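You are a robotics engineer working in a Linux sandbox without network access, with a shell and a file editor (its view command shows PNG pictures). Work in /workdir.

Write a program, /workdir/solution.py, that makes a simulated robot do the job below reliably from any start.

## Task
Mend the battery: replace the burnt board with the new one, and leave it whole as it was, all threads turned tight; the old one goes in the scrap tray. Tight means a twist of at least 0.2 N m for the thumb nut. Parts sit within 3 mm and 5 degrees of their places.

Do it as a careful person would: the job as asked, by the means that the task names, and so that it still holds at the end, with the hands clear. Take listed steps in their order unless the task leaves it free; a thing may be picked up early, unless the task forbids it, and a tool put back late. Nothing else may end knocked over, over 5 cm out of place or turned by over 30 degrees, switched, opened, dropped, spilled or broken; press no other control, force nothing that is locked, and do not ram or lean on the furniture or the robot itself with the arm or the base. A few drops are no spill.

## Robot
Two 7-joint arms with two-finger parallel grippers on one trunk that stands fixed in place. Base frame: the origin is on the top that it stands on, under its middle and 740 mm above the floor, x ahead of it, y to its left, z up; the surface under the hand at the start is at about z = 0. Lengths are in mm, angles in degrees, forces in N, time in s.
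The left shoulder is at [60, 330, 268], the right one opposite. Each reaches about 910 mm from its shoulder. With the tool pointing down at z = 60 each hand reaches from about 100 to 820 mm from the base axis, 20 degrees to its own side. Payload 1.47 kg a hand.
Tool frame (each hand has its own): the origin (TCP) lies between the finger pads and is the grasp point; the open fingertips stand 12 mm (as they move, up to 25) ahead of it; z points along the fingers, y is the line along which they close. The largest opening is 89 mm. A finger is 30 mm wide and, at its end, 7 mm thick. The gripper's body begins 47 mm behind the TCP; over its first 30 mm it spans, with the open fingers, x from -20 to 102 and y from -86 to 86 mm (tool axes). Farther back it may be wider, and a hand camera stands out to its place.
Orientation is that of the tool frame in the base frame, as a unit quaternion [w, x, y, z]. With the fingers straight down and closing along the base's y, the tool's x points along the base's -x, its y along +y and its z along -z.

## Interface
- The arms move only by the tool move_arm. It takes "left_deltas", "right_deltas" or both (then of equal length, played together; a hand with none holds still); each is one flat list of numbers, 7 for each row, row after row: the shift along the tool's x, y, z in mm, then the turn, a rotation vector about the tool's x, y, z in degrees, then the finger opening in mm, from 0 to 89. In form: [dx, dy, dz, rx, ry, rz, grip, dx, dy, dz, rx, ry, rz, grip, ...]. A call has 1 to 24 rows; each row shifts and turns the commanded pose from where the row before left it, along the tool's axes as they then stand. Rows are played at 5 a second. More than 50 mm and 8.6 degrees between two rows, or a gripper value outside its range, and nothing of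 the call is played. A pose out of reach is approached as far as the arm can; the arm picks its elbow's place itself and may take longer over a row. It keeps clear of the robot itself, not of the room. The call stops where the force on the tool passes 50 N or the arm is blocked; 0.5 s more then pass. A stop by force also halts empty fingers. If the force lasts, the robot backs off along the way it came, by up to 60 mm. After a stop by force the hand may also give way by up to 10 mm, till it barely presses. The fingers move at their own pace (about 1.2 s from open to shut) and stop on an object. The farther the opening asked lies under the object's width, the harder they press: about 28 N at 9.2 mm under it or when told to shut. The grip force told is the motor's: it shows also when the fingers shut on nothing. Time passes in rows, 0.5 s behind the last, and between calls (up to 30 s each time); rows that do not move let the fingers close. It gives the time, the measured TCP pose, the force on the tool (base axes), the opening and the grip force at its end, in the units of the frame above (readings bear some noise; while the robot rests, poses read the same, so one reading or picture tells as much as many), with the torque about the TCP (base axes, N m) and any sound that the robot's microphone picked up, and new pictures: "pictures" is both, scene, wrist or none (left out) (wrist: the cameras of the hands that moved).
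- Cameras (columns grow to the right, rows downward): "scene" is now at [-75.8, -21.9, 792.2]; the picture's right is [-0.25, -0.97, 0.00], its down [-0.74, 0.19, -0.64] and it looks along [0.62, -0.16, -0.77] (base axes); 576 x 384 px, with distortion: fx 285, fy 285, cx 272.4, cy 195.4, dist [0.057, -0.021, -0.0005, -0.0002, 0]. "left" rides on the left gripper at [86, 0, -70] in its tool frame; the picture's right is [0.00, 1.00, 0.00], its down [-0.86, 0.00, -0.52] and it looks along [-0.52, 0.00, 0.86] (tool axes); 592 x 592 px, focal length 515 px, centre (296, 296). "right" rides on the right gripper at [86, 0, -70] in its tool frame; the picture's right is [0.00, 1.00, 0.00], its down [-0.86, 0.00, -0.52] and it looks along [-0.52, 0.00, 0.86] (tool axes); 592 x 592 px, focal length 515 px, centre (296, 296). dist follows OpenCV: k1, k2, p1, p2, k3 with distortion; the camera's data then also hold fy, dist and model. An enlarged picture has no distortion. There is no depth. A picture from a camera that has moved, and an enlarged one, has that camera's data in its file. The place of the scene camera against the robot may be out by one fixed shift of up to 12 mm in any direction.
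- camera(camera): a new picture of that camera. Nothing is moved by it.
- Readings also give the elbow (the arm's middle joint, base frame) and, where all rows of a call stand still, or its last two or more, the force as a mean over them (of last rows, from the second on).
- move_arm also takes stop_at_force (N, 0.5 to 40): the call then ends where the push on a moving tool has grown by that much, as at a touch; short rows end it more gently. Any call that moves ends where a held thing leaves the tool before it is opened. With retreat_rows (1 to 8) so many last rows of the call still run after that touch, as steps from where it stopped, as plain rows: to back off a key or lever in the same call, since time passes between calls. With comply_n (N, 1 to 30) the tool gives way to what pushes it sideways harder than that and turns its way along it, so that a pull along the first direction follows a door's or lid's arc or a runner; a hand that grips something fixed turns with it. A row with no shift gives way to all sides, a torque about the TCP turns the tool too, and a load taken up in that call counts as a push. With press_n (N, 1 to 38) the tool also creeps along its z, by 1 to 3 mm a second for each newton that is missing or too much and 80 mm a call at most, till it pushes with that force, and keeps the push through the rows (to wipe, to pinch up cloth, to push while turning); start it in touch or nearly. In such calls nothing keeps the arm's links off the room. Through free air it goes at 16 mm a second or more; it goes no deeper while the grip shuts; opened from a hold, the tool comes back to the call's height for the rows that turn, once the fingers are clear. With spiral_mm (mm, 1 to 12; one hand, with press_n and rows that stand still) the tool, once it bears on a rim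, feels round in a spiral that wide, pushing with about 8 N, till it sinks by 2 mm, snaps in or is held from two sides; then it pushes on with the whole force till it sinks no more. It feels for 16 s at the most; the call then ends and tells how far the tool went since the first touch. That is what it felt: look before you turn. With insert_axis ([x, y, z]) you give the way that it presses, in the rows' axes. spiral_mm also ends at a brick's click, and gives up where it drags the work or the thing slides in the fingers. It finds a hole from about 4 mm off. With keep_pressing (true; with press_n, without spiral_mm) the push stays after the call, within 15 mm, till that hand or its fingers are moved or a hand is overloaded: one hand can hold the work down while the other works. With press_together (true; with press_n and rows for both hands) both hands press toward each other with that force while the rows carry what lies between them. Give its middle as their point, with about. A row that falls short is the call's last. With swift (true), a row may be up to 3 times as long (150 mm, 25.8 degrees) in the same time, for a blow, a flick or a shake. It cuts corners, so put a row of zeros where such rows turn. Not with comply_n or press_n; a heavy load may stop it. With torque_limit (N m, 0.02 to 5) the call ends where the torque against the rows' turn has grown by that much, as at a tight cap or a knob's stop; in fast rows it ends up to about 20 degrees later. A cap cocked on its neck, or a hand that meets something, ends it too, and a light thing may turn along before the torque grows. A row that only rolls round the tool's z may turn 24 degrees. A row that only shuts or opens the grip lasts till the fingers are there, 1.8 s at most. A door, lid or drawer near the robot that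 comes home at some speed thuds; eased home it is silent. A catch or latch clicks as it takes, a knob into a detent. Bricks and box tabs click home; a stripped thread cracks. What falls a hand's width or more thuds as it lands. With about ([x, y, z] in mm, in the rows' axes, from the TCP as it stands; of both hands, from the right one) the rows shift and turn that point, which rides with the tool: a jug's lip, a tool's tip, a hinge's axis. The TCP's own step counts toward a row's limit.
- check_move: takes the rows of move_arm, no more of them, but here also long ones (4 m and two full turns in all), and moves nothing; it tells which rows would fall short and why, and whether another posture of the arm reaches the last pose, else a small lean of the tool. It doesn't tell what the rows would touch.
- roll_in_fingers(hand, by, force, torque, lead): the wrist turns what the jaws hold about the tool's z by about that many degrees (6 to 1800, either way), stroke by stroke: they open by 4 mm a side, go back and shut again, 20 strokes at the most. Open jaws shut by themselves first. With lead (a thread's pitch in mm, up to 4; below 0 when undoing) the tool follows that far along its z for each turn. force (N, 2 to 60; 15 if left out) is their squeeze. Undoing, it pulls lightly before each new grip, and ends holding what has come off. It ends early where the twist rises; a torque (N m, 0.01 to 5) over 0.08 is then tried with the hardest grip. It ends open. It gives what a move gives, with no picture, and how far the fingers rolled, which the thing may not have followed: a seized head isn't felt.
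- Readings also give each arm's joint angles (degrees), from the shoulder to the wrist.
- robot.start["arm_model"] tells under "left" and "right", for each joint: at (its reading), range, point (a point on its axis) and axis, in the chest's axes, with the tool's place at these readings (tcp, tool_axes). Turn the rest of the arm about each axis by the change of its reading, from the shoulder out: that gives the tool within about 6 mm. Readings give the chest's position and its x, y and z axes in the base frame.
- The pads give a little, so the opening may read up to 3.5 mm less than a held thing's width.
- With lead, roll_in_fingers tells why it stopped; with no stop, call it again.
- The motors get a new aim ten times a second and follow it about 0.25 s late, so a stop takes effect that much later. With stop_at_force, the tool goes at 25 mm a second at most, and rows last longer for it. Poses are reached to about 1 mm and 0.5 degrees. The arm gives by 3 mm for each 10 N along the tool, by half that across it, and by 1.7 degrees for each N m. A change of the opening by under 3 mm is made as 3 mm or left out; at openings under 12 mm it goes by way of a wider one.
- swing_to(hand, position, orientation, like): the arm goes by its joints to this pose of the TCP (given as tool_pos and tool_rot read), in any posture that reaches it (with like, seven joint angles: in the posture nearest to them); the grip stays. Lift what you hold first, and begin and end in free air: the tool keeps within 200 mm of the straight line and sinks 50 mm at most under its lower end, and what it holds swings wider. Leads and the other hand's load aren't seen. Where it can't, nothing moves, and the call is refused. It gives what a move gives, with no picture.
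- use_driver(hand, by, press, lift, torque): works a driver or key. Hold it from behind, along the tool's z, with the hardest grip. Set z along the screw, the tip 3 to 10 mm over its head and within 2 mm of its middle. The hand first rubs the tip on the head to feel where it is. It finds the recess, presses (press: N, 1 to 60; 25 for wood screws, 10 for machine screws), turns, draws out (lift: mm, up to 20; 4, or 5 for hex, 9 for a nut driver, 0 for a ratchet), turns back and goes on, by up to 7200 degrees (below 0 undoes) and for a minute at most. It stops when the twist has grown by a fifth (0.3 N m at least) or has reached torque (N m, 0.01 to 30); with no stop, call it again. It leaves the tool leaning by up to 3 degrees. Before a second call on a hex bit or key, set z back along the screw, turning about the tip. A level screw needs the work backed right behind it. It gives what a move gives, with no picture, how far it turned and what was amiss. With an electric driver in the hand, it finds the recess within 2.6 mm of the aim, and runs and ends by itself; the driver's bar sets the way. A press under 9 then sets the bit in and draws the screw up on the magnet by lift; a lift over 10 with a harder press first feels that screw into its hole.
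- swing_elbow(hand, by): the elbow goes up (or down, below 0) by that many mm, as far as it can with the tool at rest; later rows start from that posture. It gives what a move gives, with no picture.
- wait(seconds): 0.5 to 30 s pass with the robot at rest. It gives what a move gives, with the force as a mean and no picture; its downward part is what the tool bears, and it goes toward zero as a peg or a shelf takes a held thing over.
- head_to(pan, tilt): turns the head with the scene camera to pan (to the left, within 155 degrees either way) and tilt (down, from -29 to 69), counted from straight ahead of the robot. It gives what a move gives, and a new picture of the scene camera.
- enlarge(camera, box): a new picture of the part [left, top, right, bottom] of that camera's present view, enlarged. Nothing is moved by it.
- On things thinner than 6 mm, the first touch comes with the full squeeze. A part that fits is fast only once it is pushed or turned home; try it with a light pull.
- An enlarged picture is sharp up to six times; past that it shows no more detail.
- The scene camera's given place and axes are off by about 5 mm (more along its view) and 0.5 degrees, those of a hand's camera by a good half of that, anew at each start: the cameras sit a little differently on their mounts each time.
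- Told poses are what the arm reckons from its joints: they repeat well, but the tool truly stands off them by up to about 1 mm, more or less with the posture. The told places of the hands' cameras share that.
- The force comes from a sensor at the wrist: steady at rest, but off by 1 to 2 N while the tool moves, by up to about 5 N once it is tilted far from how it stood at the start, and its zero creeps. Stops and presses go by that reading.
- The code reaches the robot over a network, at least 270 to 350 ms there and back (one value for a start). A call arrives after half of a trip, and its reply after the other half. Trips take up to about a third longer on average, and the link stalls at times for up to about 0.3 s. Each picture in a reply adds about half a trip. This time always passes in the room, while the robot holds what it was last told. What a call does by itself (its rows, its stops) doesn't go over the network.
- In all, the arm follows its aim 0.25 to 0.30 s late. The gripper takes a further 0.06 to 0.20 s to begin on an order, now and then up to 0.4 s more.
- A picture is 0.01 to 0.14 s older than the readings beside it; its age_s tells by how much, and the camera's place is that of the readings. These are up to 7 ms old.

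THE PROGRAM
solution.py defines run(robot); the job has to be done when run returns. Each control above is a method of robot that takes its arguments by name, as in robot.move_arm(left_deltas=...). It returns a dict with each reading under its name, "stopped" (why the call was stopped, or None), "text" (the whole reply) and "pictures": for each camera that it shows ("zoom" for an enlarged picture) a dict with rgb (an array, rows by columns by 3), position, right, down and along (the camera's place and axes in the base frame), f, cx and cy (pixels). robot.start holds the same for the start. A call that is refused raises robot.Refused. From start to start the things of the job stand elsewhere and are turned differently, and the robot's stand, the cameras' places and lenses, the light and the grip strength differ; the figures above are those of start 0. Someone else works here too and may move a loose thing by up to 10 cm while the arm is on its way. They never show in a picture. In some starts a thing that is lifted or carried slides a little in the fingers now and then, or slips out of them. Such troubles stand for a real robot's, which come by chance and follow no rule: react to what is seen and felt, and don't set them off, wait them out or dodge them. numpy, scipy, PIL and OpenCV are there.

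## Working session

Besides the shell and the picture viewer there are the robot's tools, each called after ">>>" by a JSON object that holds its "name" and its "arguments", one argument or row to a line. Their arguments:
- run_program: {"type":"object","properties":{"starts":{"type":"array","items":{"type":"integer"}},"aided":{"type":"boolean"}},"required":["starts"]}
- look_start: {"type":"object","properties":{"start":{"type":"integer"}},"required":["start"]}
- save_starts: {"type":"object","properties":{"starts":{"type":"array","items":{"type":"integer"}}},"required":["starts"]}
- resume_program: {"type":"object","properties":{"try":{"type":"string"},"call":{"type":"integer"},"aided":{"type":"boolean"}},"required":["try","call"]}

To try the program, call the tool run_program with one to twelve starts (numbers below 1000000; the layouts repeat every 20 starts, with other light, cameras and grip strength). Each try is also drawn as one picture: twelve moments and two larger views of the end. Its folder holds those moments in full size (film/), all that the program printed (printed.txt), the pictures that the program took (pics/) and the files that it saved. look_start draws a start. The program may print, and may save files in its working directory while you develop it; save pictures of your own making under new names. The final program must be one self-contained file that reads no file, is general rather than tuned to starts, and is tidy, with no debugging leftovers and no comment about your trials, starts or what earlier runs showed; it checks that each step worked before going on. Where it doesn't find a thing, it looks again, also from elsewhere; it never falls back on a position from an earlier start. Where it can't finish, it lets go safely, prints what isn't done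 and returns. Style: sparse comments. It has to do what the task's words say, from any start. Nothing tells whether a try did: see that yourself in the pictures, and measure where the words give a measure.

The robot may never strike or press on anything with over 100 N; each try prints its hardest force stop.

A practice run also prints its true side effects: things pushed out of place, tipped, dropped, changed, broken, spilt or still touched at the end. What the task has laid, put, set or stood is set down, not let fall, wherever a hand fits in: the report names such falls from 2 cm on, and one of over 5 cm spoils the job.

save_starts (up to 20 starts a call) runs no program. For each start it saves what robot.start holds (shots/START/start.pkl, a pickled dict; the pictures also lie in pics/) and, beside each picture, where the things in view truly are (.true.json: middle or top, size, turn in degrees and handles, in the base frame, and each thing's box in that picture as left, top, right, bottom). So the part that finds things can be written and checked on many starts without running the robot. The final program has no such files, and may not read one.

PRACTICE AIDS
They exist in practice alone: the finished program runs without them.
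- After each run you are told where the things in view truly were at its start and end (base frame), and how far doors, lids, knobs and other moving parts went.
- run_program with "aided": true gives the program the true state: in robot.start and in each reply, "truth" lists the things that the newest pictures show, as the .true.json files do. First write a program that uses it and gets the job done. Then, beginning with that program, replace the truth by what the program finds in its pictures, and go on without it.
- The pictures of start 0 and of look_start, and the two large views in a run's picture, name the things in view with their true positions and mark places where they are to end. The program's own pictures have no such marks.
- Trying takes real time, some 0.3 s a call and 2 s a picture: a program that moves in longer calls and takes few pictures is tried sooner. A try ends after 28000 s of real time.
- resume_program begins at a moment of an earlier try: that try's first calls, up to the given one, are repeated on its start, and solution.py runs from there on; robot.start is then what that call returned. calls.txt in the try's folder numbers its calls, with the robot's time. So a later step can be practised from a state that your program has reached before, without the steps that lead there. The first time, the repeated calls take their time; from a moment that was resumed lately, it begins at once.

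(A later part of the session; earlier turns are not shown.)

```bash
cd /workdir; cat dev/f_handle.py
```

```text
# ---------------------------------------------------------------- handling

HOVER, LIFT = 70.0, 55.0
TRIES = 12
LEVEL, LOOSE, ASKEW = (6, 6, 0.3, 0.1, 0.1, 6), (6, 6, 4, 4, 4, 6), (10, 10, 10, 12, 12, 10)
ON_STUD = (0.5, 0.5, 4, 0.1, 0.1, 1)
IN_FINGERS = (4, 1, 3, 1, 5, 1)  # along and about the axes of the tool
CHANGE_COST, RELAY_COST = 1.0, 6.0
NUDGES = [np.zeros(3)] + [radius * np.array([np.cos(angle), np.sin(angle), 0]) for radius in (1.4, 2.7)
                          for angle in np.radians((0, 180, 60, 240, 120, 300))]
Way = namedtuple("Way", "cost arm grip goal goals")


def askew(thing, T, view):
    """Poses with one edge propped up that take about the same place in the view as the level pose T."""
    ray = view.camera[:3, 3] - T[:3, 3]
    for (axis, arm), angle in itertools.product(((X, thing.half[1]), (Y, thing.half[0])), (12, -12, 25, -25, 42, -42)):
        rise = arm * abs(np.sin(np.radians(angle)))
        yield pose(ray * rise / ray[2]) @ T @ pose(turn=axis * angle)


class Handler:
    """Finds, takes, carries and sets down the loose things."""

    def __init__(self, robot):
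        self.robot = robot
        self.arms = [Arm(robot, "left"), Arm(robot, "right")]
        self.bench = Bench(self.arms)
        self.workers, self.active, self.bumps = self.arms, None, 0
        self.pack_by_arm = {}  # each arm reckons the pack's place a little differently

    # ---- moving

    def travel(self, arm, goal, onward=()):
        """Go to a pose from which the arm can also follow the onward stations. Returns whether it went."""
        arm.lift_elbow()
        routes = self.bench.routes(arm, arm.aim, arm.present_roll(), goal, arm.held, arm.grip)
        for stations in itertools.islice(routes, 0, 8, 2):
            if arm.can_follow(stations + list(onward)):
                try:
                    arm.follow(stations)
                except Bump as bump:
                    self.keep_higher(bump)
                    return self.travel(arm, goal, onward)
                return True
        return self.sidestep(arm) and self.travel(arm, goal, onward)

    def keep_higher(self, bump):
        log("   BUMP")  # dbg
        self.bumps += 1
        self.bench.headroom = min(60, self.bench.headroom + 25)
        if self.bumps > 5:
            raise Trouble(bump)

    def step(self, arm, T, onward):
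        """Go straight to a pose close by, if there is room and a way on from it. Returns whether it went."""
        body = apply(T, laden_hand(arm.held, arm.grip))
        free = (np.isfinite(self.bench.strain(arm, T, arm.held)) and self.bench.room(body, arm.held) > 3
                and arm.can_follow([T, onward]))
        if free:
            arm.follow([T])
        return free

    def sidestep(self, arm):
        """Get out from under a part of the robot that bars the way up. Returns whether it had to, and did."""
        rise = 160 - arm.aim[2, 3]
        if rise < 10 or arm.can_follow([raised(arm.aim, rise / 2), raised(arm.aim, rise)]):
            return False
        log("   SIDESTEP")  # dbg
        places = [pose(shift) @ arm.aim for shift in circle(0, 0, 40, 0, 8)[0]]
        places.sort(key=lambda T: -self.bench.to_robot(backed(T, WRIST_BACK)[:3, 3]))
        return any(self.step(arm, T, raised(T, rise)) for T in places)

    def use(self, arm):
        """Take the other arm out of this one's way."""
        if arm is self.active:
            return
        for idle in self.workers:
            if idle is not arm:
                self.park(idle)
        self.active = arm
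        self.bench.pack.pose = self.pack_by_arm.get(arm, self.bench.pack.pose)

    def park(self, arm):
        for bearing in (50, 30, 10, -15, -40):
            place = apply(flat(*arm.shoulder, arm.sign * bearing), (250, 0, 310))
            if self.travel(arm, arm.posed(place, np.clip(arm.present_roll(), -140, 140))):
                arm.lift_elbow()
                return
        raise Trouble(f"the {arm.side} arm can't be taken out of the way")

    def stand_clear(self, arm):
        """Lift the hand over all things and draw it in, unturned, to where it has room to roll."""
        top, out = at_height(arm.aim, max(arm.aim[2, 3], 370)), (arm.aim[:3, 3] - arm.shoulder) * (X + Y)
        stations = [top, pose(-unit(out) * max(0, norm(out) - 430)) @ top]
        if arm.can_follow(stations):
            arm.follow(stations)
        else:
            self.park(arm)

    # ---- looking

    def overview(self, point):
        x, y = point[:2]
        reply = self.robot.head_to(pan=float(np.degrees(np.arctan2(y, x + 90))),
                                   tilt=float(min(68, np.degrees(np.arctan2(780, np.hypot(x + 90, y))))))
        return View(reply["pictures"]["scene"])

    def look_round(self, arm):
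        """Pictures to all sides from high up."""
        self.stand_clear(arm)
        p, views = arm.aim[:3, 3], []
        for roll in np.array((135, 45, -45, -135)) * np.sign(arm.present_roll() or 1):
            stations = arm.sweep(arm.aim, arm.present_roll(), arm.posed(p, roll), 0)
            if arm.can_follow(stations):
                arm.follow(stations)
                views.append(self.past_load(arm, arm.look()))
        return views

    def past_load(self, arm, view):
        return view.behind(apply(arm.held.pose, arm.held.hull)) if arm.held else view

    def sightings(self, thing, view, radius, levels):
        """What may be the thing near its last place in a hand camera's view, as (quality, pose, lie)."""
        bench, found, places = self.bench, [], []
        view = bench.unmistakable(thing, view)
        clear = view.under(apply(bench.pack.pose, PACK_ROOF), apply(bench.pack.pose, BAY_MOUTH))

        def measure(lie, start, play, doubt):
            T, agree = fit(lie.shape, [clear], start, play, (16, 10, 6, 4, 3))
            log("   sight", thing.name, [l is lie for l in thing.lies].index(True), show(start), show(T), "%.2f %.2f" % (agree, likeness(lie.shape, [view], T)))  # dbg
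            if apply(T, thing.hull)[:, 2].min() > -3:
                found.append((agree - doubt - 1.5 * max(0, 0.55 - likeness(lie.shape, [view], T)), T, lie))

        for z in levels:
            rough, like = search(thing.lies[0].shape, [view], thing.pose[:2, 3], radius, z, max(2.5, radius / 60),
                                 partial(bench.has_level, thing, z))
            if like > 0.25 and bench.has_level(thing, z, rough[:3, 3]):
                places.append(rough)
        for rough, lie in itertools.product(places, thing.lies):
            starts = [rough]
            if thing in bench.nuts:
                starts = [search(lie.shape, [view], rough[:2, 3], 14, rough[2, 3], 1.0, yaws=(yaw, yaw + 60))[0]
                          for yaw in range(0, max(lie.shape.symmetry, 1), 60)]
            for start in starts:
                measure(lie, start, LEVEL, 0)
                measure(lie, start, LOOSE, 0.15)
        if thing in bench.nuts:
            measure(thing.lies[0], bench.pack.pose @ pose((bench.studs[thing], 0, HATCH_TOP + 2)), ON_STUD, -0.1)
        if thing is bench.tray:  # unless its ends show, it is where it was
            measure(thing.lie, thing.pose, LEVEL, -0.02)
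        if thing in bench.plates:
            if tilt_of(thing.pose) > 4:
                measure(thing.lie, thing.pose, LOOSE, 0)
            if not any(quality > 0.84 for quality, _, _ in found):
                for start in [T for rough in places for T in askew(thing, rough, view)]:
                    measure(thing.lie, start, ASKEW, 0.1)
        return found

    def accept(self, thing, sightings, least=0.55):
        quality, T, lie = max(sightings, key=itemgetter(0), default=(0, None, None))
        log("   seen", thing.name, "%.2f" % quality, T is not None and show(T), [l is lie for l in thing.lies + (lie,)].index(True))  # dbg
        if quality > least:
            thing.adopt(T, lie)
        return quality > least

    def sight(self, thing, view):
        """Measure a thing that is about where it was. Returns whether it was seen."""
        return self.accept(thing, self.sightings(thing, view, 45, [self.bench.level_under(thing)]))

    def spot(self, thing, views, least=0.55):
        """Place a thing roughly, anywhere on the bench. Returns whether it was seen."""
        views, pack = [self.bench.unmistakable(thing, view) for view in views], self.bench.pack
        if thing in self.bench.nuts:  # the pack has yellow marks
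            views = [view.behind(apply(pack.pose, pack.hull)) for view in views]
        shape, step = thing.lies[0].shape, min(8.0, max(4.0, thing.half[1] / 6))
        within, yaws = partial(self.bench.could_hold, thing), self.bench.likely_yaws(thing)
        T, like = max((search(shape, some, (420, 0), 640, 0.0, step, within, yaws)
                       for some in [views] + [[view] for view in views[:-1] if shape.rims]), key=itemgetter(1))
        log("   spot", thing.name, "%.2f" % like, show(T))  # dbg
        if like > least:
            thing.adopt(T)
        return like > least

    def seek(self, thing):
        """Look for a thing from above its last place. Returns whether it was seen."""
        arm, found, levels = self.active, [], self.bench.levels(thing)
        for z, turn in ((240, 0), (240, 120), (240, -120), (380, 0), (380, 120)):
            roll = np.clip(wrap(arm.present_roll() + turn), -140, 140)
            if self.travel(arm, arm.posed([*thing.pose[:2, 3], z], roll)) or not turn:
                found += self.sightings(thing, self.past_load(arm, arm.look()), 220, levels)
                if self.accept(thing, found, 0.75):
                    return True
        return self.accept(thing, found)

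    def find(self, thing):
        """Look for a thing that has been moved or has fallen: from above, then from everywhere."""
        arm = self.active
        arm.follow([raised(arm.aim, 40)])
        if not arm.held:
            arm.opening = WIDE
        if self.seek(thing):
            return
        views = [self.overview(thing.pose[:3, 3])]
        if not (self.spot(thing, views, 0.45) and self.seek(thing)):
            views = [view for worker in self.workers for view in self.look_round(worker)] + views
            if not self.spot(thing, views, 0.45):
                raise Missing(thing)
            self.seek(thing)

    def check_pack(self, view, shape=PACK):
        T, agree = fit(shape, [view], self.bench.pack.pose, (0.7, 0.7, 0.2, 0.05, 0.05, 0.3), (7, 4, 3))
        log("   pack", show(T), "%.2f" % agree)  # dbg
        if agree > 0.6:
            self.adopt_pack(view.arm, T)

    def adopt_pack(self, arm, T):
        self.bench.pack.pose = self.pack_by_arm[arm] = flat(*T[:2, 3], 0, yaw_of(T))

    def check_grip(self, arm, view):
        """Measure how the held thing sits in the fingers."""
        thing, view = arm.held, copy.copy(view)
        if thing.fallen:
            return
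        view.gap = max(view.gap, 2 * thing.half[1] + 10) if not thing.shape.symmetry else view.gap
        frame = flat(0, 0, 0, yaw_of(arm.grip.pose))
        shape, found = thing.lie.held_shape, []
        shape = Shape(0, [], moved(shape.rims, inv(frame)), [apply(inv(frame), bump) for bump in shape.bumps])
        for slide in ((0, 0, 0), (4, 0, 0), (-4, 0, 0), (0, 0, -4), (0, -8, 0), (0, 8, 0)):
            start = arm.tool @ pose((slide[0], 0, -slide[2])) @ inv(arm.grip.pose) @ frame @ pose(turn=(0, slide[1], 0))
            found.append(fit(shape, [view], start, IN_FINGERS, (16, 10, 6, 4, 3)))
            if found[-1][1] > 0.82:
                break
        T, agree = max(found, key=lambda f: f[1])
        log("   in hand", thing.name, (inv(frame) @ arm.grip.pose @ inv(arm.tool) @ T)[:3, 3], turn_of(inv(frame) @ arm.grip.pose @ inv(arm.tool) @ T), "%.2f" % agree, len(found), show(T @ inv(frame)))  # dbg
        if agree > 0.5:
            thing.pose = T @ inv(frame)
            arm.grip = arm.grip._replace(pose=inv(thing.pose) @ arm.tool)

    # ---- planning

    def effort(self, arm, thing, grip, place):
        T = place @ grip.pose
        strain = self.bench.strain(arm, T, thing, grip.opening)
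        return strain if np.isinf(strain) else max(strain, self.bench.strain(arm, backed(T, HOVER), thing))

    def ranked(self, arm, thing, grip, goals, keep):
        """The goals that are easiest with this grip, as (cost, goal)."""
        best = []
        for goal in sorted(goals, key=by_cost):
            if len(best) == keep and goal.cost >= best[-1][0]:
                break
            cost = goal.cost + self.effort(arm, thing, grip, goal.pose)
            if np.isfinite(cost):
                best = sorted(best + [(cost, goal)], key=by_cost)[:keep]
        return best

    def change_cost(self, arm):
        return 0.0 if arm is self.active else CHANGE_COST

    def holds(self, thing, grips, in_pack):
        return [(grip.cost + self.change_cost(arm), arm, grip)
                for arm in (thing.fitters if in_pack else self.workers) for grip in grips]

    def ways(self, thing, grips, goals):
        pack, ways = self.bench.pack, []
        in_pack = pack.distance(thing.pose[:3, 3]) < 0 or any(goal.base is pack for goal in goals)
        for cost, arm, grip in self.holds(thing, grips, in_pack):
            cost += self.effort(arm, thing, grip, thing.pose)
            if np.isfinite(cost):
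                cost += self.bench.cramp(thing, grip)
                ways += [Way(cost + more, arm, grip, goal, goals)
                         for more, goal in self.ranked(arm, thing, grip.release, goals, 2)]
        return sorted(ways, key=by_cost)

    def handy(self, thing, spot):
        """Whether the thing, once upright at this spot, is easy to take again."""
        return any(self.effort(arm, thing, grip, spot.pose) < 1
                   for arm in self.workers for grip in thing.lies[0].grips[::3])

    def stopovers(self, thing, grips, goals):
        """Spots on the mat from which one of these grips brings the thing to one of the goals."""
        holds = self.holds(thing, grips, any(goal.base is self.bench.pack for goal in goals))
        ends = sorted(((cost + more, arm, grip) for cost, arm, grip in holds
                       for more, _ in self.ranked(arm, thing, grip.release, goals, 1)), key=by_cost)[:4]
        spots = [spot._replace(cost=spot.cost + RELAY_COST + min(
            (cost + self.effort(arm, thing, grip, spot.pose) for cost, arm, grip in ends), default=np.inf))
            for spot in self.bench.spots(thing)]
        return sorted((spot for spot in spots if np.isfinite(spot.cost)), key=by_cost)[:150]

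    def choices(self, thing, goals):
        """The ways to try in turn: the easy direct ones, then the others and those with a stopover."""
        grips = thing.lie.grips
        if thing.fallen:
            goals = [spot for spot in self.bench.spots(thing, 800) if self.handy(thing, spot)]
        ways = self.ways(thing, grips, goals)
        easy = [way for way in ways if way.cost < RELAY_COST + 2]
        yield easy
        relays = self.ways(thing, thing.lie.spare_grips or grips, self.stopovers(thing, grips, goals))
        yield sorted(ways[len(easy):] + relays, key=by_cost)

    def approach(self, thing, goals):
        """Choose a way that the arm can follow to its end, and go above the thing."""
        for ways in self.choices(thing, goals):
            for arm in dict.fromkeys(way.arm for way in ways):
                for way in [way for way in ways if way.arm is arm][:20]:
                    if self.start_on(thing, way):
                        return way
        raise Trouble(f"no hand can bring the {thing.name} to its place")

    def course(self, thing, way):
        """The stations from the grasp to the goal, or None."""
        arm, first, last = way.arm, thing.pose @ way.grip.pose, way.goal.pose @ way.grip.release.pose
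        lifted = raised(first, LIFT)
        carried = next(self.bench.routes(arm, lifted, arm.roll(first), backed(last, HOVER), thing, way.grip), None)
        log("   way", thing.name, arm.side, "%.1f" % way.cost, "grip %.0f/%.0f" % (yaw_of(way.grip.pose), tilt_of(way.grip.pose) * np.sign(way.grip.pose[2, 0])), show(way.goal.pose), "rolls %.0f %.0f stretch %.0f %.0f" % (arm.roll(first), arm.roll(last), arm.stretch(first), arm.stretch(last)), "z", carried and int(carried[1][2, 3]))  # dbg
        return carried and [first, lifted, *carried, last]

    def start_on(self, thing, way):
        course = self.course(thing, way)
        if not course:
            return False
        self.use(way.arm)
        way.arm.opening = AJAR
        return self.travel(way.arm, backed(course[0], HOVER), course)

    # ---- taking and setting down

    def take(self, thing, goals):
        for _ in range(TRIES):
            way = self.approach(thing, goals)
            arm, grip, expected, lie = way.arm, way.grip, thing.pose, thing.lie
            seen = self.sight(thing, arm.look())
            shift, turn = apart(expected, thing.pose)
            course = seen and thing.lie is lie and self.course(thing, way)
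            if not course or not arm.can_follow(course):
                thing.failures.append(expected @ grip.pose)
            elif shift < 15 and turn < 8:
                break
            if not seen:
                raise Missing(thing)
        else:
            raise Missing(thing)
        T = thing.pose @ grip.pose
        arm.opening = grip.opening
        arm.settle(backed(T, 36))
        T = backed(arm.aim, -36)
        blocked = arm.feel(T, 4, 8)
        if not blocked:
            arm.fingers(max(0, grip.width - 12))
        if blocked or abs(arm.gap - grip.width) > 2.5:
            arm.fingers(grip.opening)
            arm.follow([backed(arm.aim, HOVER)])
            thing.failures.append(T)
            raise Missing(thing)
        arm.held, arm.grip = thing, grip
        if arm.feel(raised(T, 20), 4, 12):
            arm.feel(T)
            self.let_go(arm)
            thing.failures.append(T)
            raise Missing(thing)
        arm.follow([raised(T, LIFT)])
        arm.grip = grip.release
        return way

    def let_go(self, arm):
        arm.held = None
        arm.fingers(arm.grip.opening)
        arm.follow([backed(arm.aim, HOVER)])

    def bring_over(self, arm, goals):
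        """Carry the held thing above the easiest goal, and measure both there."""
        thing, bench = arm.held, self.bench
        for _ in range(TRIES):
            for _, goal in self.ranked(arm, thing, arm.grip, goals, 12):
                T = goal.pose @ arm.grip.pose
                if self.travel(arm, backed(T, HOVER), [T]):
                    break
            else:
                return None
            if goal.base is bench.tray:  # a step back brings the tray's near end into the picture
                self.step(arm, arm.aim @ pose(35 * X), raised(T, 30))
            view, expected = arm.look(), goal.pose
            self.check_grip(arm, view)
            view = self.past_load(arm, view)
            if goal.base is bench.pack:
                self.check_pack(view, OPEN_PACK if thing is bench.new else PACK)
            elif goal.base and not self.sight(goal.base, view):
                self.find(goal.base)
                continue
            elif not goal.base and bench.occupied(thing, goal.pose, view):
                log("   OCCUPIED", show(goal.pose))  # dbg
                goals = [other for other in goals if apart(other.pose, goal.pose)[0] > 50]
                continue
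            if apart(expected, goal.pose)[0] < 10:
                return goal
        return None

    def put(self, arm, goals):
        """Set the held thing down at a goal. Returns whether it is seen to lie there."""
        thing, goal = arm.held, self.bring_over(arm, goals)
        if goal is None:
            return False
        exact = goal.base is self.bench.pack
        for shift in NUDGES[:1] + NUDGES[:7 if exact else 1]:
            T = goal.pose @ pose(shift) @ arm.grip.pose
            gap = 30 if goal.base else 15
            arm.settle(raised(T, gap))
            arm.feel(raised(arm.aim, -gap - 3))
            height = thing.pose[2, 3] - goal.pose[2, 3]
            log("   put", thing.name, shift, "height %.2f" % height)  # dbg
            if height < (2.0 if exact else 10.0):
                break
            arm.follow([raised(T, 30)])
            self.check_grip(arm, arm.look())
        else:
            arm.follow([raised(arm.aim, 40)])
            self.bench.block(goal.pose)
            return False
        self.let_go(arm)
        if thing.fallen:
            self.find(thing)
            return False
        arm.fingers(AJAR)
        view = arm.look()
        if not self.sight(thing, view):
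            self.find(thing)
        if exact:
            self.check_pack(view, OPEN_PACK if thing is self.bench.new else PACK)
            shift, turn = apart(goal.pose, thing.pose)
            return shift < 2.2 and turn < 2.5
        if goal.base and not self.sight(goal.base, view):
            self.find(goal.base)
        return not goal.base or self.bench.in_tray(thing)

    def carry(self, thing, goals=None, setter=None):
        """Bring a thing to one of the goals, or else aside, whatever happens to it on the way.

        A nut that lands on its stud is left there, as the thread may hold it.
        """
        for _ in range(TRIES):
            arm = next((arm for arm in self.arms if arm.held is thing), None)
            if not arm and (self.bench.on_stud(thing) or not goals and self.bench.lies_aside(thing)):
                return
            try:
                targets = final = goals or self.bench.spots(thing)
                if not arm:
                    way = self.take(thing, final)
                    arm, targets = way.arm, way.goals
                if targets is not final:
                    self.put(arm, targets)
                elif (setter or self.put)(arm, targets):
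                    return
                if arm.held and goals:
                    self.put(arm, self.bench.spots(thing))
            except Missing as missing:
                log("   MISSING", missing.thing.name)  # dbg
                self.find(missing.thing)
            except Bump as bump:
                self.keep_higher(bump)
        raise Trouble(f"the {thing.name} doesn't stay in the fingers or doesn't go to its place")
```

```bash
cd /workdir; cat dev/e_bench.py; cat dev/spy.py dev/p10.py dev/x_undo.py
```

```text
# ---------------------------------------------------------------- the bench and what is on it

class Grip(namedtuple("Grip", "cost pose width opening tipped", defaults=[None])):
    """A tool pose in a thing's frame. To turn a fallen thing over, it is set down in the pose `tipped`."""

    @property
    def release(self):
        return self if self.tipped is None else self._replace(pose=self.tipped, tipped=None)


def nut_grip(cost, T, release_lean=None):
    return Grip(cost, T, 25.2, 36.0, None if release_lean is None else grip_pose(0, 1.0, release_lean))


NUT_GRIPS = [nut_grip(0, grip_pose(turn, 2.5)) for turn in range(0, 360, 30)]
HATCH_GRIPS = [Grip(0, grip_pose(turn, 6), 11.9, 28.0) for turn in (0, 180)]
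SPARE_HATCH_GRIPS = [Grip(cost + lean / 15, grip_pose(turn + half, height, lean), width, width + 10)
                     for turn, height, width, cost in ((0, 6, 11.9, 0), (0, 12, 11.9, 1), (90, 6, 49.8, 1))
                     for half in (0, 180) for lean in (0, 20, 40)]
BOARD_GRIPS = [Grip(max(lean / 15, -lean / 8) + cost, grip_pose(turn, 4, lean), width, width + 7)
               for turn, width, cost in ((0, 18.0, 0), (180, 18.0, 0), (90, 29.0, 2), (270, 29.0, 2))
               for lean in (0, -15, 15, -25, 25, 35, 45)]


@cache
def hand(opening):
    """Points on the gripper's linkage, its camera and the wrist, in the tool's frame."""
    sides = np.array((-1, 1))
    return np.vstack([lattice((-20, 20), sides * (20 + opening / 2), [-25]),
                      lattice((-20, 20), sides * (36 + 0.44 * opening), [-36]),
                      lattice((-20, 20), sides * (53 + 0.37 * opening), (-47, -77)),
                      lattice((50, 75, 102), (-35, 0, 35), (-47, -80, -110))]
                     + [circle(0, 0, 48, z, 8)[0] for z in range(-77, -300, -40)])


def laden_hand(load, grip):
    fingers = lattice((-FINGER_HALF, FINGER_HALF), (-60, -30, 0, 30, 60), [TIP])
    return np.vstack([hand(WIDE), fingers] + ([apply(inv(grip.pose), load.hull)] if load else []))


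CELL = 10.0
GROUND = lattice(np.arange(-300, 1200, CELL), np.arange(-900, 900, CELL), [0]).reshape(150, 180, 3)


def on_ground(values, points):
    cells = (points - GROUND[0, 0])[..., :2] / CELL
    return ndimage.map_coordinates(np.float32(values), np.moveaxis(cells, -1, 0), order=1)


# A lie is one way in which a thing can rest. Its grips take a thing to its place, or, if it has fallen
# over, tip it a step toward the first lie. The spare grips only fetch it out of a tight corner.
Lie = namedtuple("Lie", "shape grips held_shape spare_grips", defaults=[(), None, ()])
LEANING_GRIPS = [nut_grip(lean / 15, grip_pose(turn, 2, lean)) for turn in range(0, 360, 30) for lean in (20, 40)]
NUT_LIES = (
    Lie(NUT, NUT_GRIPS, HELD_NUT, NUT_GRIPS + LEANING_GRIPS),
    Lie(UPTURNED_NUT, [nut_grip(0, grip_pose(turn, 1.8, 57, -2.4), -25) for turn in range(0, 360, 30)],
        spare_grips=NUT_GRIPS + LEANING_GRIPS),
    Lie(STANDING_NUT, [nut_grip(0, grip_pose(0, 2, 35), -20), nut_grip(0.5, grip_pose(180, 4, 0, 5), 50),
                       nut_grip(1, grip_pose(180, 2.5, -20, 3), 30)],
        spare_grips=[Grip(abs(lean) / 20, pose(2 * X) @ grip_pose(turn, 3, lean), width, width + 11)
                     for turn, width in ((0, 25.2), (180, 25.2), (90, 14.5), (270, 14.5))
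                     for lean in (0, -20, 20, 40)]),
)


class Thing:
    """Something on the bench. Its bulk is made up of blocks, each given as x, length, width and height."""

    def __init__(self, name, size, *lies, blocks=None):
        self.name, self.lies, self.lie = name, lies, lies[0]
        self.half = np.array(size) / 2
        self.blocks = np.array(blocks or [(0, *size)])
        self.hull = lattice(np.linspace(-1, 1, 5), (-1, 0, 1), (0, 2)) * self.half
        self.pose = None
        self.fitters = []  # the arms that may handle it in the pack
        self.failures = []  # tool poses at which it wasn't got

    @property
    def shape(self):
        return self.lie.shape

    @property
    def fallen(self):
        return self.lie is not self.lies[0]

    def distance(self, points):
        halves = self.blocks[:, 1:] / 2
        excess = abs(apply(inv(self.pose), points)[..., None, :] - self.blocks[:, :1] * X - halves * Z) - halves
        return (norm(np.maximum(excess, 0)) + np.minimum(excess.max(-1), 0)).min(-1)

    def adopt(self, T, lie=None):
        """Take a measured pose; of the poses that look alike, the one nearest to the last."""
        self.lie = lie or self.lies[0]
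        symmetry = self.shape.symmetry
        if not symmetry:
            T = T @ pose(turn=(0, 0, -yaw_of(T)))
        elif self.pose is not None:
            T = T @ pose(turn=(0, 0, round(wrap(yaw_of(self.pose) - yaw_of(T)) / symmetry) * symmetry))
        self.pose = T


class Leaflet(Thing):
    def __init__(self, *args):
        super().__init__(*args)
        self.hull[:, 1] = np.maximum(self.hull[:, 1], self.hull[:, 2] * LEAFLET_SLOPE - self.half[1])

    def distance(self, points):
        x, y, z = np.moveaxis(apply(inv(self.pose), points), -1, 0)
        front = (z * LEAFLET_SLOPE - self.half[1] - y) / np.hypot(1, LEAFLET_SLOPE)
        return np.max([front, abs(x) - self.half[0], y - self.half[1], z - 2 * self.half[2]], axis=0) - 10


class Goal(namedtuple("Goal", "cost base local")):
    """A place for a thing, in the frame of its base; without a base it is on the bench."""

    @property
    def pose(self):
        return self.base.pose @ self.local if self.base else self.local


class Bench:
    def __init__(self, arms):
        self.arms = arms
        self.pack = Thing("pack", (262, 92, STUD_TOP), Lie(CLOSED_PACK), blocks=[
            (0, 262, 92, PACK_TOP), (BAY_X, 160, 24, STUD_TOP), (0, 280, 116, 26), (0, 316, 114, 8)])
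        self.tray = Thing("scrap tray", (160, 110, 30), Lie(TRAY))
        self.leaflet = Leaflet("leaflet", (420, 193, 265), Lie(LEAFLET))
        self.hatch = Thing("hatch", (170, 76, 21), Lie(HATCH, HATCH_GRIPS, HATCH, SPARE_HATCH_GRIPS),
                           blocks=[(0, 170, 76, 4), (0, 54, 20, 21)])
        self.nuts = [Thing("thumb nut", (26, 26, 15), *NUT_LIES) for _ in STUDS_X]
        self.studs = dict(zip(self.nuts, STUDS_X))
        self.old = Thing("burnt board", (96, 52, 16), Lie(BURNT_BOARD, BOARD_GRIPS, BOARD))
        self.new = Thing("new board", (96, 52, 16), Lie(NEW_BOARD, BOARD_GRIPS, BOARD))
        self.plates = [self.hatch, self.old, self.new]
        self.things = [self.pack, self.tray, self.leaflet] + self.plates + self.nuts
        self.free = np.zeros(GROUND.shape[:2], bool)
        self.extent = ~self.free
        self.back = np.inf
        self.headroom = 12.0  # kept when crossing over things; it grows with each bump

    def map(self, views):
        """Note the bare mat, its extent, and its back edge, where the bench's frame stands."""
        self.free |= evidence(views, "green", GROUND) > 0.8
        parts = ndimage.label(ndimage.binary_opening(self.free))[0]
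        mat = np.isin(parts, parts[(self.pack.distance(GROUND) < 120) & (parts > 0)])
        outline = cv2.convexHull(np.int32(np.argwhere(mat.T)))
        self.extent = ndimage.binary_dilation(cv2.fillConvexPoly(np.uint8(mat), outline, 1), iterations=4)
        self.back = apply(inv(self.pack.pose), GROUND[mat])[:, 1].max()

    def could_hold(self, thing, points):
        return (on_ground(self.extent, points) > 0.5) & (self.to_robot(points) > thing.half[1] - 40)

    def likely_yaws(self, thing):
        """The leaflet faces the front of the bench; other things may lie any way round."""
        return (yaw_of(self.pack.pose) - 50, yaw_of(self.pack.pose) + 50) if thing is self.leaflet else None

    def to_back(self, points):
        return self.back - apply(inv(self.pack.pose), points)[..., 1]

    def to_things(self, points, without=None):
        return np.min([t.distance(points) for t in self.things if t is not without and t.pose is not None], axis=0)

    def to_robot(self, points):
        posts = [np.zeros(2)] + [arm.shoulder[:2] for arm in self.arms]
        return np.min([norm(points[..., :2] - post) - 65 for post in posts], axis=0)

    def room(self, points, without=None):
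        return min(points[..., 2].min(), self.to_things(points, without).min(), self.to_back(points).min())

    def over_pack(self, points):
        return (abs(apply(inv(self.pack.pose), points)[..., :2]) < (135, 50)).all(-1)

    def levels(self, thing):
        """Heights at which a thing may have come to rest."""
        if thing in self.nuts:
            return [0.0, PACK_TOP, HATCH_TOP, STUD_TOP]
        return [0.0, BOARD_SEAT, PACK_TOP, STUD_TOP] if thing in self.plates else [0.0]

    def has_level(self, thing, z, points):
        """Where a thing may rest at this height."""
        place = abs(apply(inv(self.pack.pose @ pose(BAY_X * X)), points)[..., :2])
        if z == BOARD_SEAT:
            return (place < (55, 32)).all(-1)
        if thing in self.nuts and z == STUD_TOP:
            return norm(place - (STUDS_X[1] - BAY_X, 0)) < 9
        if thing in self.nuts and z >= PACK_TOP:
            return self.over_pack(points) & ((place < self.hatch.half[:2]).all(-1) == (z == HATCH_TOP))
        return self.over_pack(points) == (z >= PACK_TOP)

    def level_under(self, thing):
        """Height of the surface that a thing lies on."""
        p = thing.pose[:3, 3]
        if thing is not self.tray and self.tray.distance(at_height(thing.pose, 15)[:3, 3]) < -5:
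            return TRAY_FLOOR
        levels = [z for z in self.levels(thing) if self.has_level(thing, z, p)]
        return min(levels, key=lambda z: abs(z - p[2]), default=0)

    def on_stud(self, thing):
        x, y, _ = apply(inv(self.pack.pose), thing.pose[:3, 3])
        return not thing.fallen and np.hypot(x - self.studs.get(thing, np.inf), y) < 4

    def in_tray(self, thing):
        points = apply(inv(self.tray.pose) @ thing.pose, thing.hull)
        return (abs(points) < (*self.tray.half[:2], TRAY_FLOOR + 2 * thing.half[2] + 4)).all()

    def lies_aside(self, thing):
        points = apply(thing.pose, thing.hull)
        return (not thing.fallen and points[:, 2].max() < 2 * thing.half[2] + 2
                and self.to_things(points, thing).min() > 20)

    def unmistakable(self, thing, view):
        """The view without the other things that show this one's colours."""
        if thing in self.nuts:
            view = view.without_label(apply(self.pack.pose, LABEL))
            boards = [board for board in (self.old, self.new) if not self.over_pack(board.pose[:3, 3])]
            others = self.nuts + boards + [self.leaflet]
        else:
            others = {self.old: [self.new], self.new: [self.old], self.hatch: [self.leaflet]}.get(thing, [])
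        for other in others:
            if other is not thing and other.pose is not None:
                view = view.behind(apply(other.pose, other.hull))
        return view

    def spots(self, thing, count=400):
        """Bare places on the mat for a thing; the roomy ones near the pack cost least."""
        spare = np.min([self.to_things(GROUND + 5 * Z, thing), self.to_robot(GROUND) - 10,
                        CELL * ndimage.distance_transform_edt(self.free) + 5], axis=0)
        cells = GROUND[::2, ::2][spare[::2, ::2] > thing.half[1] + 15]
        found, wanted = [], 100 if thing.fallen else 50
        for yaw in yaw_of(self.pack.pose) + np.arange(0, 360, 30 if thing.shape.symmetry else 90):
            least = on_ground(spare, cells[:, None] + apply(flat(0, 0, 0, yaw), thing.hull)).min(1)
            costs = norm(cells - self.pack.pose[:3, 3]) / 150 + np.maximum(0, wanted - least) / 25
            found += [(cost, p, yaw) for cost, p in zip(costs[least > 15], cells[least > 15])]
        return [Goal(cost, None, flat(*p, yaw)) for cost, p, yaw in sorted(found, key=by_cost)[:count]]

    def occupied(self, thing, T, view):
        points = apply(T, lattice(np.linspace(-1, 1, 9), np.linspace(-1, 1, 5), [0]) * (thing.half + 10))
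        return (evidence([view], "green", points) < -0.5).sum() > 4

    def block(self, T):
        self.free &= norm(GROUND - T[:3, 3]) > 30

    def strain(self, arm, T, thing=None, opening=AJAR):
        """How awkward a tool pose is for the arm; infinite where it is out of the question."""
        stretch, roll = arm.stretch(T), abs(arm.roll(T))
        if not REACH[0] < stretch < REACH[1] or roll > 168:
            return np.inf
        body = apply(T, hand(opening))
        room = self.room(body, thing)
        to_mast = norm(np.linspace(arm.shoulder, backed(T, WRIST_BACK)[:3, 3], 20)[:, :2]).min()
        if room < 3 or to_mast < 70:
            return np.inf
        return (max(0, 190 - stretch, stretch - 610) + max(0, roll - 130) + 2 * max(0, 25 - room)
                + max(0, 30 - self.to_robot(body).min()) + max(0, 130 - to_mast)) / 15

    def cramp(self, thing, grip):
        """How likely the open fingers are to land on something next to the thing."""
        T = thing.pose @ grip.pose
        faces = np.outer((-1, 1), np.add((0, 10), grip.opening / 2)).ravel()
        fingers = apply(T, lattice((-FINGER_HALF, FINGER_HALF), faces, (0, TIP)))
        gap = min(other.distance(fingers).min() for other in self.things
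                  if other is not thing and other.pose is not None and other.distance(thing.pose[:3, 3] + Z) > 0)
        return max(0, 5 - gap) + 6 * (gap < 0) + 4 * sum(sum(apart(T, failure)) < 20 for failure in thing.failures)

    def routes(self, arm, start, roll, goal, load=None, grip=None):
        """Ways from start to goal that keep the hand and its load off everything known, the lowest first."""
        body = laden_hand(load, grip)
        margin = min(20, *[self.room(apply(T, body), load) - 1 for T in (start, goal)])
        least = min(REACH[0], arm.stretch(start) - 5)
        low, high = sorted((start[2, 3], goal[2, 3]))
        for z in sorted({max(low, z) for z in (min(high, 150), 150, 210, 270, 350, high)}):
            above = [at_height(T, max(z, T[2, 3])) for T in (start, goal)]
            for bend in (0.5, 0, 1):
                stations = [above[0]] + arm.sweep(above[0], roll, above[1], bend) + [goal]
                poses = through(start, stations) or [goal]
                points = np.array([apply(T, body) for T in poses])
                crossing = np.array([apply(T, body) for T in through(above[0], stations[1:-1], 20) or [goal]])
                if (all(least < arm.stretch(T) < REACH[1] for T in poses) and self.room(points, load) > margin
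                        and self.room(crossing, load) > self.headroom
                        and (not load or self.to_robot(points[:, -len(load.hull):]).min() > 5)):
                    yield stations




_log = open("log.txt", "w")
np.set_printoptions(precision=2, suppress=True, linewidth=250)
def log(*a): _log.write(" ".join(str(x) for x in a) + "\n"); _log.flush()
import traceback
def show(T): return "(%.1f %.1f %.1f|%.1f %.1f)" % (*T[:3, 3], yaw_of(T), tilt_of(T))
class Spy:
    def __init__(s, robot):
        s._r = robot; s.start = robot.start; s.Refused = robot.Refused; s.n = 0; s.truth = robot.start.get("truth", []); s.last = None
    def __getattr__(s, name):
        def call(**k):
            s.n += 1
            try: r = getattr(s._r, name)(**k)
            except s.Refused as e: log("#%d %s REFUSED %s" % (s.n, name, str(e)[:200])); raise
            s.truth = r.get("truth", s.truth)
            side = "left" if ("left_deltas" in k or k.get("hand") == "left" or k.get("camera") == "left") else "right"
            opts = {a: b for a, b in k.items() if "deltas" not in a and a != "hand"}
            extra = " / ".join(l for l in r["text"].split("\n") if not l.startswith(("left_", "right_", "chest", "head pan", "clock", "left joints", "right joints", "stops so far")))
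            extra = extra.replace("; the commanded pose now lies on the row's line, as far along as the tool got", "").replace("the force on the tool changed by as much as was asked", "TOUCH")
            t = ""
            if side + "_tool_pos" in r and name != "camera":
                w, x, y, z = r[side + "_tool_rot"]; R = Rotation.from_quat([x, y, z, w]).as_matrix()
                d = k.get(side + "_deltas", [])
                t = "t%.0f n%d g%s p%s yaw%.1f tilt%.1f q%s F%s Mz%.2f gap%.1f/%.0f" % (r["clock"], len(d) // 7, d[-1] if d else "", r[side + "_tool_pos"], np.degrees(np.arctan2(R[1, 0], R[0, 0])), tilt_of(R), [int(v) for v in r[side + "_joint angles"]], r[side + "_force"], r[side + "_moment"][2], r[side + "_finger_gap"], r[side + "_grip_force"])
            if name == "check_move": log("#%d check %s %s" % (s.n, side[0].upper(), "ok" if "fall short" not in r["text"] else extra[:330])); return r
            log("#%d %s %s %s %s %s" % (s.n, name[:5], side[0].upper(), opts or "", t.replace(", ", ","), extra[:260]))
            cur = {str((x["name"][:7], x["centre"], x["yaw"], x["tilt"])).replace(" ", "").replace(".0", "").replace("'", "") for x in s.truth if "centre" in x}
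            if s.last is not None and cur - s.last: log("      T", *sorted(cur - s.last))
            s.last = cur if s.last is None else cur | {c for c in s.last if c[:8] not in {d[:8] for d in cur}}
            return r
        return call

def run(robot):
    robot = Spy(robot)
    def mv(rows, **k): return robot.move_arm(right_deltas=[float(v) for r in rows for v in r], **k)
    Z0 = [0, 0, 0, 0, 0, 0]
    mv([[0, 0, 2.6, 0, 0, 0, 0]])
    mv([Z0 + [36]] + [[0, 0, 0, 0, 0, 23.9, 36]] * 8)
    mv([Z0 + [0]])
    for k in range(16):
        r = mv([[0, 0, 0, 0, 0, -2, 0]])
        if r["right_moment"][2] < -0.21: break
    for k in range(8):
        r = robot.wait(seconds=10)
        if r["right_moment"][2] > -0.21: mv([[0, 0, 0, 0, 0, -2, 0]])
    log("fast")
    for k in range(3):
        mv([Z0 + [36]] + [[0, 0, 0, 0, 0, 23.9, 36]] * (1 if k == 0 else 6) + [Z0 + [0]])
        mv([[0, 0, 0, 0, 0, -23.9, 0]] * 6)
    log("swift")
    for k in range(3):
        mv([Z0 + [36]] + [[0, 0, 0, 0, 0, 23.9, 36]] * 6 + [Z0 + [0]])
        mv([[0, 0, 0, 0, 0, -23.9, 0], [0, 0, 0, 0, 0, 0, 0]] * 6, swift=True)
    log("side load")
    for dy in (5, -5):
        mv([Z0 + [36]] + [[0, 0, 0, 0, 0, 23.9, 36]] * 2 + [Z0 + [0]])
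        mv([[0, dy, 0, 0, 0, 0, 0]])
        for k in range(12): mv([[0, 0, 0, 0, 0, -3, 0]], about=[0, -dy, 0])
        mv([[0, -dy, 0, 0, 0, 0, 0]])
    log("tilt")
    for ry in (8,):
        mv([Z0 + [36]] + [[0, 0, 0, 0, 0, 23.9, 36]] * 2 + [Z0 + [0]])
        mv([[0, 0, 0, 3, 0, 0, 0]], about=[0, 0, 19])
        for k in range(12): mv([[0, 0, 0, 0, 0, -3, 0]])
    mv([Z0 + [36]])


def run(robot):
    robot = Spy(robot); job = Job(robot); arm = job.arms[1]
    arm.first_tool = arm.tool
    def go(T):
        arm.follow(arm.sweep(arm.aim, arm.present_roll(), T, 0))
    def undo(p, r):
        arm.opening = NUT_OPEN
        go(arm.posed([*p, 170], r)); arm.follow([arm.posed([*p, NUT_GRIP_Z + 22], r)]); arm.feel(raised(arm.aim, -22), 4, 8)
        arm.rest(3); zero = arm.twist; arm.fingers(0.0); tw = []
        for k in range(1, 19):
            arm.play([arm.posed([*p, NUT_GRIP_Z], r - k)] * 3); tw.append(zero - arm.twist)
        log("UNDO", p, np.array(tw), [x["yaw"] for x in robot.truth if "nut" in x["name"]])
    for p in ((158.5, -90.5), (159.2, 49.8)):
        undo(p, 20)
        if p[1] > 0:
            r = robot.roll_in_fingers(hand="right", by=90, force=60, torque=0.4, lead=1.0); arm.read(r); arm.aim = arm.tool
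            log("ROLL", r["text"][-600:])
            arm.opening = NUT_OPEN; arm.follow([at_height(arm.aim, 170)])
            undo(p, 20)
        arm.fingers(NUT_OPEN); arm.follow([at_height(arm.aim, 170)])
```

```bash
cd /workdir; ls runs | tail -30; sed -n 95,200p runs/044_start374/calls.txt | cut -c1-160
```

```text
042_start355
042_start358
042_start361
042_start364
042_start371
042_start377
043_start500
043_start501
043_start502
043_start504
043_start506
043_start507
043_start509
043_start511
043_start512
043_start515
043_start517
043_start518
044_start360
044_start363
044_start365
044_start366
044_start368
044_start370
044_start373
044_start374
044_start376
044_start378
044_start379
044_start509
95 194.4 s move_arm
96 195.4 s move_arm
97 196.4 s move_arm
98 197.5 s move_arm
99 198.5 s move_arm
100 199.6 s move_arm
101 200.6 s move_arm
102 201.6 s move_arm
103 202.8 s move_arm
104 203.8 s move_arm
105 204.8 s move_arm
106 205.9 s move_arm
107 212.9 s move_arm
108 219.9 s move_arm
109 227.0 s move_arm
110 234.0 s move_arm
111 241.1 s move_arm
112 247.7 s move_arm
113 254.5 s move_arm
114 261.6 s move_arm
115 268.6 s move_arm
116 270.2 s move_arm
117 271.8 s move_arm
118 273.0 s move_arm
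119 273.3 s check_move
120 274.7 s move_arm
121 275.8 s move_arm
122 277.7 s check_move
123 283.3 s move_arm
124 286.0 s move_arm
125 286.3 s check_move
126 287.3 s move_arm
127 288.9 s move_arm
128 291.0 s move_arm
129 292.0 s move_arm
130 293.0 s move_arm
131 294.7 s move_arm
132 295.7 s move_arm
133 296.7 s move_arm
134 297.8 s move_arm
135 298.8 s move_arm
136 299.9 s move_arm
137 300.9 s move_arm
138 301.9 s move_arm
139 303.0 s move_arm
140 304.0 s move_arm
141 305.0 s move_arm
142 306.2 s move_arm
143 307.2 s move_arm
144 308.2 s move_arm
145 309.3 s move_arm
146 310.3 s move_arm
147 311.4 s move_arm
148 312.4 s move_arm
149 313.4 s move_arm
150 314.4 s move_arm
151 315.5 s move_arm
152 316.5 s move_arm
153 317.6 s move_arm
154 318.6 s move_arm
155 319.6 s move_arm
156 320.7 s move_arm
157 321.7 s move_arm
158 322.8 s move_arm
159 323.8 s move_arm
160 324.8 s move_arm
161 325.8 s move_arm
162 326.9 s move_arm
163 327.9 s move_arm
164 328.9 s move_arm
165 330.0 s move_arm
166 331.0 s move_arm
167 332.1 s move_arm
168 333.1 s move_arm
169 334.1 s move_arm
170 335.1 s move_arm
171 336.3 s move_arm
172 337.3 s move_arm
173 338.4 s move_arm
174 339.4 s move_arm
175 340.4 s move_arm
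176 341.6 s move_arm
177 342.6 s move_arm
178 343.6 s move_arm
179 344.7 s move_arm
180 345.7 s move_arm
181 346.7 s move_arm
182 347.8 s move_arm
183 348.8 s move_arm
184 349.8 s move_arm
185 350.9 s move_arm
186 351.9 s move_arm
187 352.9 s move_arm
188 354.0 s move_arm
189 355.0 s move_arm
190 356.1 s move_arm
191 357.5 s move_arm
192 361.9 s move_arm
193 363.6 s move_arm
194 365.8 s move_arm
195 367.6 s move_arm
```

```bash
cd /workdir; grep -n "^#11[0-9] \|^#12[0-9] \|^#13[0-9] " -A1 runs/044_start374/log.txt | cut -c1-260 | head -90
```

```text
187:#110 move_ R  t234 n24 g13.0 p[258.8,-40.4,100.8] yaw175.3 tilt0.2 q[52,-10,2,151,1,38,-120] F[2.0,4.9,-4.8] Mz-0.01 gap25.6/28 
188-      T (thumbn,[259,-41,82],-175,0)
189:#111 move_ R  t241 n24 g13.0 p[258.8,-40.7,101.7] yaw175.3 tilt0.3 q[53,-10,2,151,1,38,-120] F[-0.4,4.6,-2.7] Mz0.00 gap25.6/28 
190-      T (thumbn,[259,-41,83],64,0)
191:#112 move_ R  t248 n24 g13.0 p[258.4,-40.8,102.6] yaw175.4 tilt0.3 q[52,-10,2,151,1,39,-120] F[0.3,4.5,-3.6] Mz0.01 gap25.6/28 
192-      T (thumbn,[259,-41,84],-56,0)
193:#113 move_ R  t254 n24 g13.0 p[258.7,-40.9,103.1] yaw175.6 tilt0.3 q[53,-10,2,151,1,39,-120] F[2.0,4.6,-4.3] Mz0.02 gap25.6/28 
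194-      T (thumbn,[259,-41,84],-177,0)
195:#114 move_ R  t262 n24 g13.0 p[258.0,-40.7,103.9] yaw175.3 tilt0.4 q[52,-10,2,151,1,39,-120] F[-0.2,3.7,-4.6] Mz0.00 gap25.6/28 
196-      T (thumbn,[259,-41,85],62,0)
197:#115 move_ R  t269 n24 g13.0 p[258.4,-40.9,105.8] yaw175.9 tilt0.3 q[52,-10,2,150,1,40,-121] F[-1.1,4.0,-1.3] Mz0.02 gap25.6/28 
198-      T (thumbn,[260,-41,87],-58,0)
199:#116 move_ R {'stop_at_force': 5} t270 n4 g13.0 p[259.4,-42.1,114.3] yaw175.5 tilt0.4 q[52,-12,2,150,0,42,-120] F[0.0,-0.4,-0.1] Mz0.01 gap25.6/28 
200-      T (thumbn,[260,-42,96],-59,0)
201:#117 move_ R  t272 n2 g13.0 p[258.9,-41.5,154.5] yaw175.5 tilt0.3 q[55,-17,0,147,0,50,-120] F[0.2,0.2,0.0] Mz0.01 gap12.4/0 stopped in row 2 (right hand): the held thing left the tool; the commanded pose is now the measured one
202-      T (thumbn,[259,-41,85],-50,0)
203:#118 move_ R  t273 n2 g13.0 p[259.2,-42.0,194.0] yaw175.5 tilt0.3 q[55,-20,0,143,0,57,-120] F[0.4,0.1,-0.4] Mz0.02 gap12.4/0 
204:#119 check R ok
205:#120 move_ R  t275 n3 g89.0 p[259.0,-41.7,240.3] yaw175.5 tilt0.4 q[55,-23,0,138,0,65,-120] F[-0.1,-0.4,0.0] Mz0.01 gap88.4/0 
206:#121 move_ R {'pictures': 'wrist'} t276 n1 g89.0 p[258.8,-41.8,240.3] yaw175.5 tilt0.4 q[55,-24,0,138,0,65,-120] F[0.2,-0.2,-0.2] Mz0.01 gap88.8/0 
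207-   sight thumb nut 0 (259.8 -41.6 72.0|0.0 0.0) (261.4 -41.3 72.1|0.0 0.0) 0.88 1.00
--
241:#122 check R ok
242:#123 move_ R  t283 n24 g60.0 p[258.4,-41.7,191.5] yaw-3.9 tilt0.2 q[24,-23,29,143,13,58,48] F[0.1,0.4,0.0] Mz0.02 gap59.6/0 
243:#124 move_ R  t286 n9 g60.0 p[259.0,-42.0,176.1] yaw-63.6 tilt0.3 q[12,-25,40,144,19,56,102] F[-0.2,0.0,0.4] Mz0.02 gap59.6/0 
244:#125 check R ok
245:#126 move_ R {'pictures': 'wrist'} t287 n1 g60.0 p[259.0,-41.9,176.2] yaw-63.5 tilt0.3 q[12,-25,40,144,19,56,102] F[-0.2,0.2,0.3] Mz0.02 gap59.6/0 
246-   pack (259.3 58.8 0.2|-90.0 0.1) 0.96
247:#127 move_ R  t289 n3 g36.0 p[258.7,-41.5,121.9] yaw-63.5 tilt0.3 q[11,-18,44,149,18,45,104] F[-0.1,-0.1,-0.2] Mz0.03 gap35.6/0 
248:#128 move_ R {'stop_at_force': 8} t291 n6 g36.0 p[258.8,-41.4,99.7] yaw-63.5 tilt0.3 q[9,-14,46,150,16,40,106] F[0.0,0.2,-0.1] Mz0.02 gap35.6/0 
249:#129 move_ R  t292 n1 g36.0 p[258.8,-41.4,99.7] yaw-63.5 tilt0.3 q[9,-14,46,150,16,40,106] F[0.0,0.3,0.2] Mz0.02 gap35.6/0 
250:#130 move_ R  t293 n1 g36.0 p[258.8,-41.4,99.7] yaw-63.5 tilt0.3 q[9,-14,46,150,16,40,106] F[-0.1,0.1,0.3] Mz0.02 gap35.6/0 
251:#131 move_ R  t295 n1 g0.0 p[259.6,-40.9,100.1] yaw-63.5 tilt0.1 q[9,-14,46,150,16,40,106] F[2.3,1.0,0.3] Mz0.00 gap25.2/29 
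252:#132 move_ R  t296 n1 g0.0 p[259.7,-41.1,100.1] yaw-60.5 tilt0.1 q[10,-14,46,151,16,39,103] F[3.1,0.7,0.0] Mz-0.37 gap25.2/28 
253-      T (thumbn,[259,-41,85],-49,0)
254:#133 move_ R  t297 n1 g0.0 p[259.7,-41.0,100.1] yaw-56.3 tilt0.2 q[11,-14,45,151,16,39,99] F[2.7,1.4,0.3] Mz-0.30 gap25.6/28 
255:#134 move_ R  t298 n1 g0.0 p[259.6,-40.9,100.1] yaw-52.2 tilt0.3 q[11,-14,45,151,15,39,96] F[3.0,2.7,0.1] Mz-0.22 gap25.6/28 
256:#135 move_ R  t299 n1 g0.0 p[259.9,-41.2,100.2] yaw-48.2 tilt0.3 q[12,-13,44,151,15,39,91] F[2.7,0.3,0.1] Mz-0.18 gap25.6/28 
257:#136 move_ R  t300 n1 g0.0 p[259.7,-40.9,100.2] yaw-43.8 tilt0.4 q[12,-13,43,151,14,39,88] F[3.6,3.0,0.1] Mz-0.14 gap25.6/28 
258:#137 move_ R  t301 n1 g0.0 p[259.4,-40.6,100.3] yaw-39.4 tilt0.3 q[13,-13,43,151,14,39,83] F[3.0,3.2,0.5] Mz-0.07 gap25.2/28 
259:#138 move_ R  t302 n1 g0.0 p[259.6,-40.8,100.3] yaw-35.7 tilt0.4 q[14,-13,42,151,14,39,80] F[3.4,2.5,-0.2] Mz-0.19 gap25.2/28 
260:#139 move_ R  t303 n1 g0.0 p[259.9,-40.9,100.3] yaw-32.0 tilt0.2 q[14,-13,41,151,14,39,76] F[3.7,0.4,-0.2] Mz-0.32 gap25.2/28 
261-#140 move_ R  t304 n1 g0.0 p[259.3,-40.6,100.3] yaw-28.0 tilt0.4 q[15,-13,41,151,13,39,73] F[3.2,3.1,0.2] Mz-0.32 gap25.6/28 
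```

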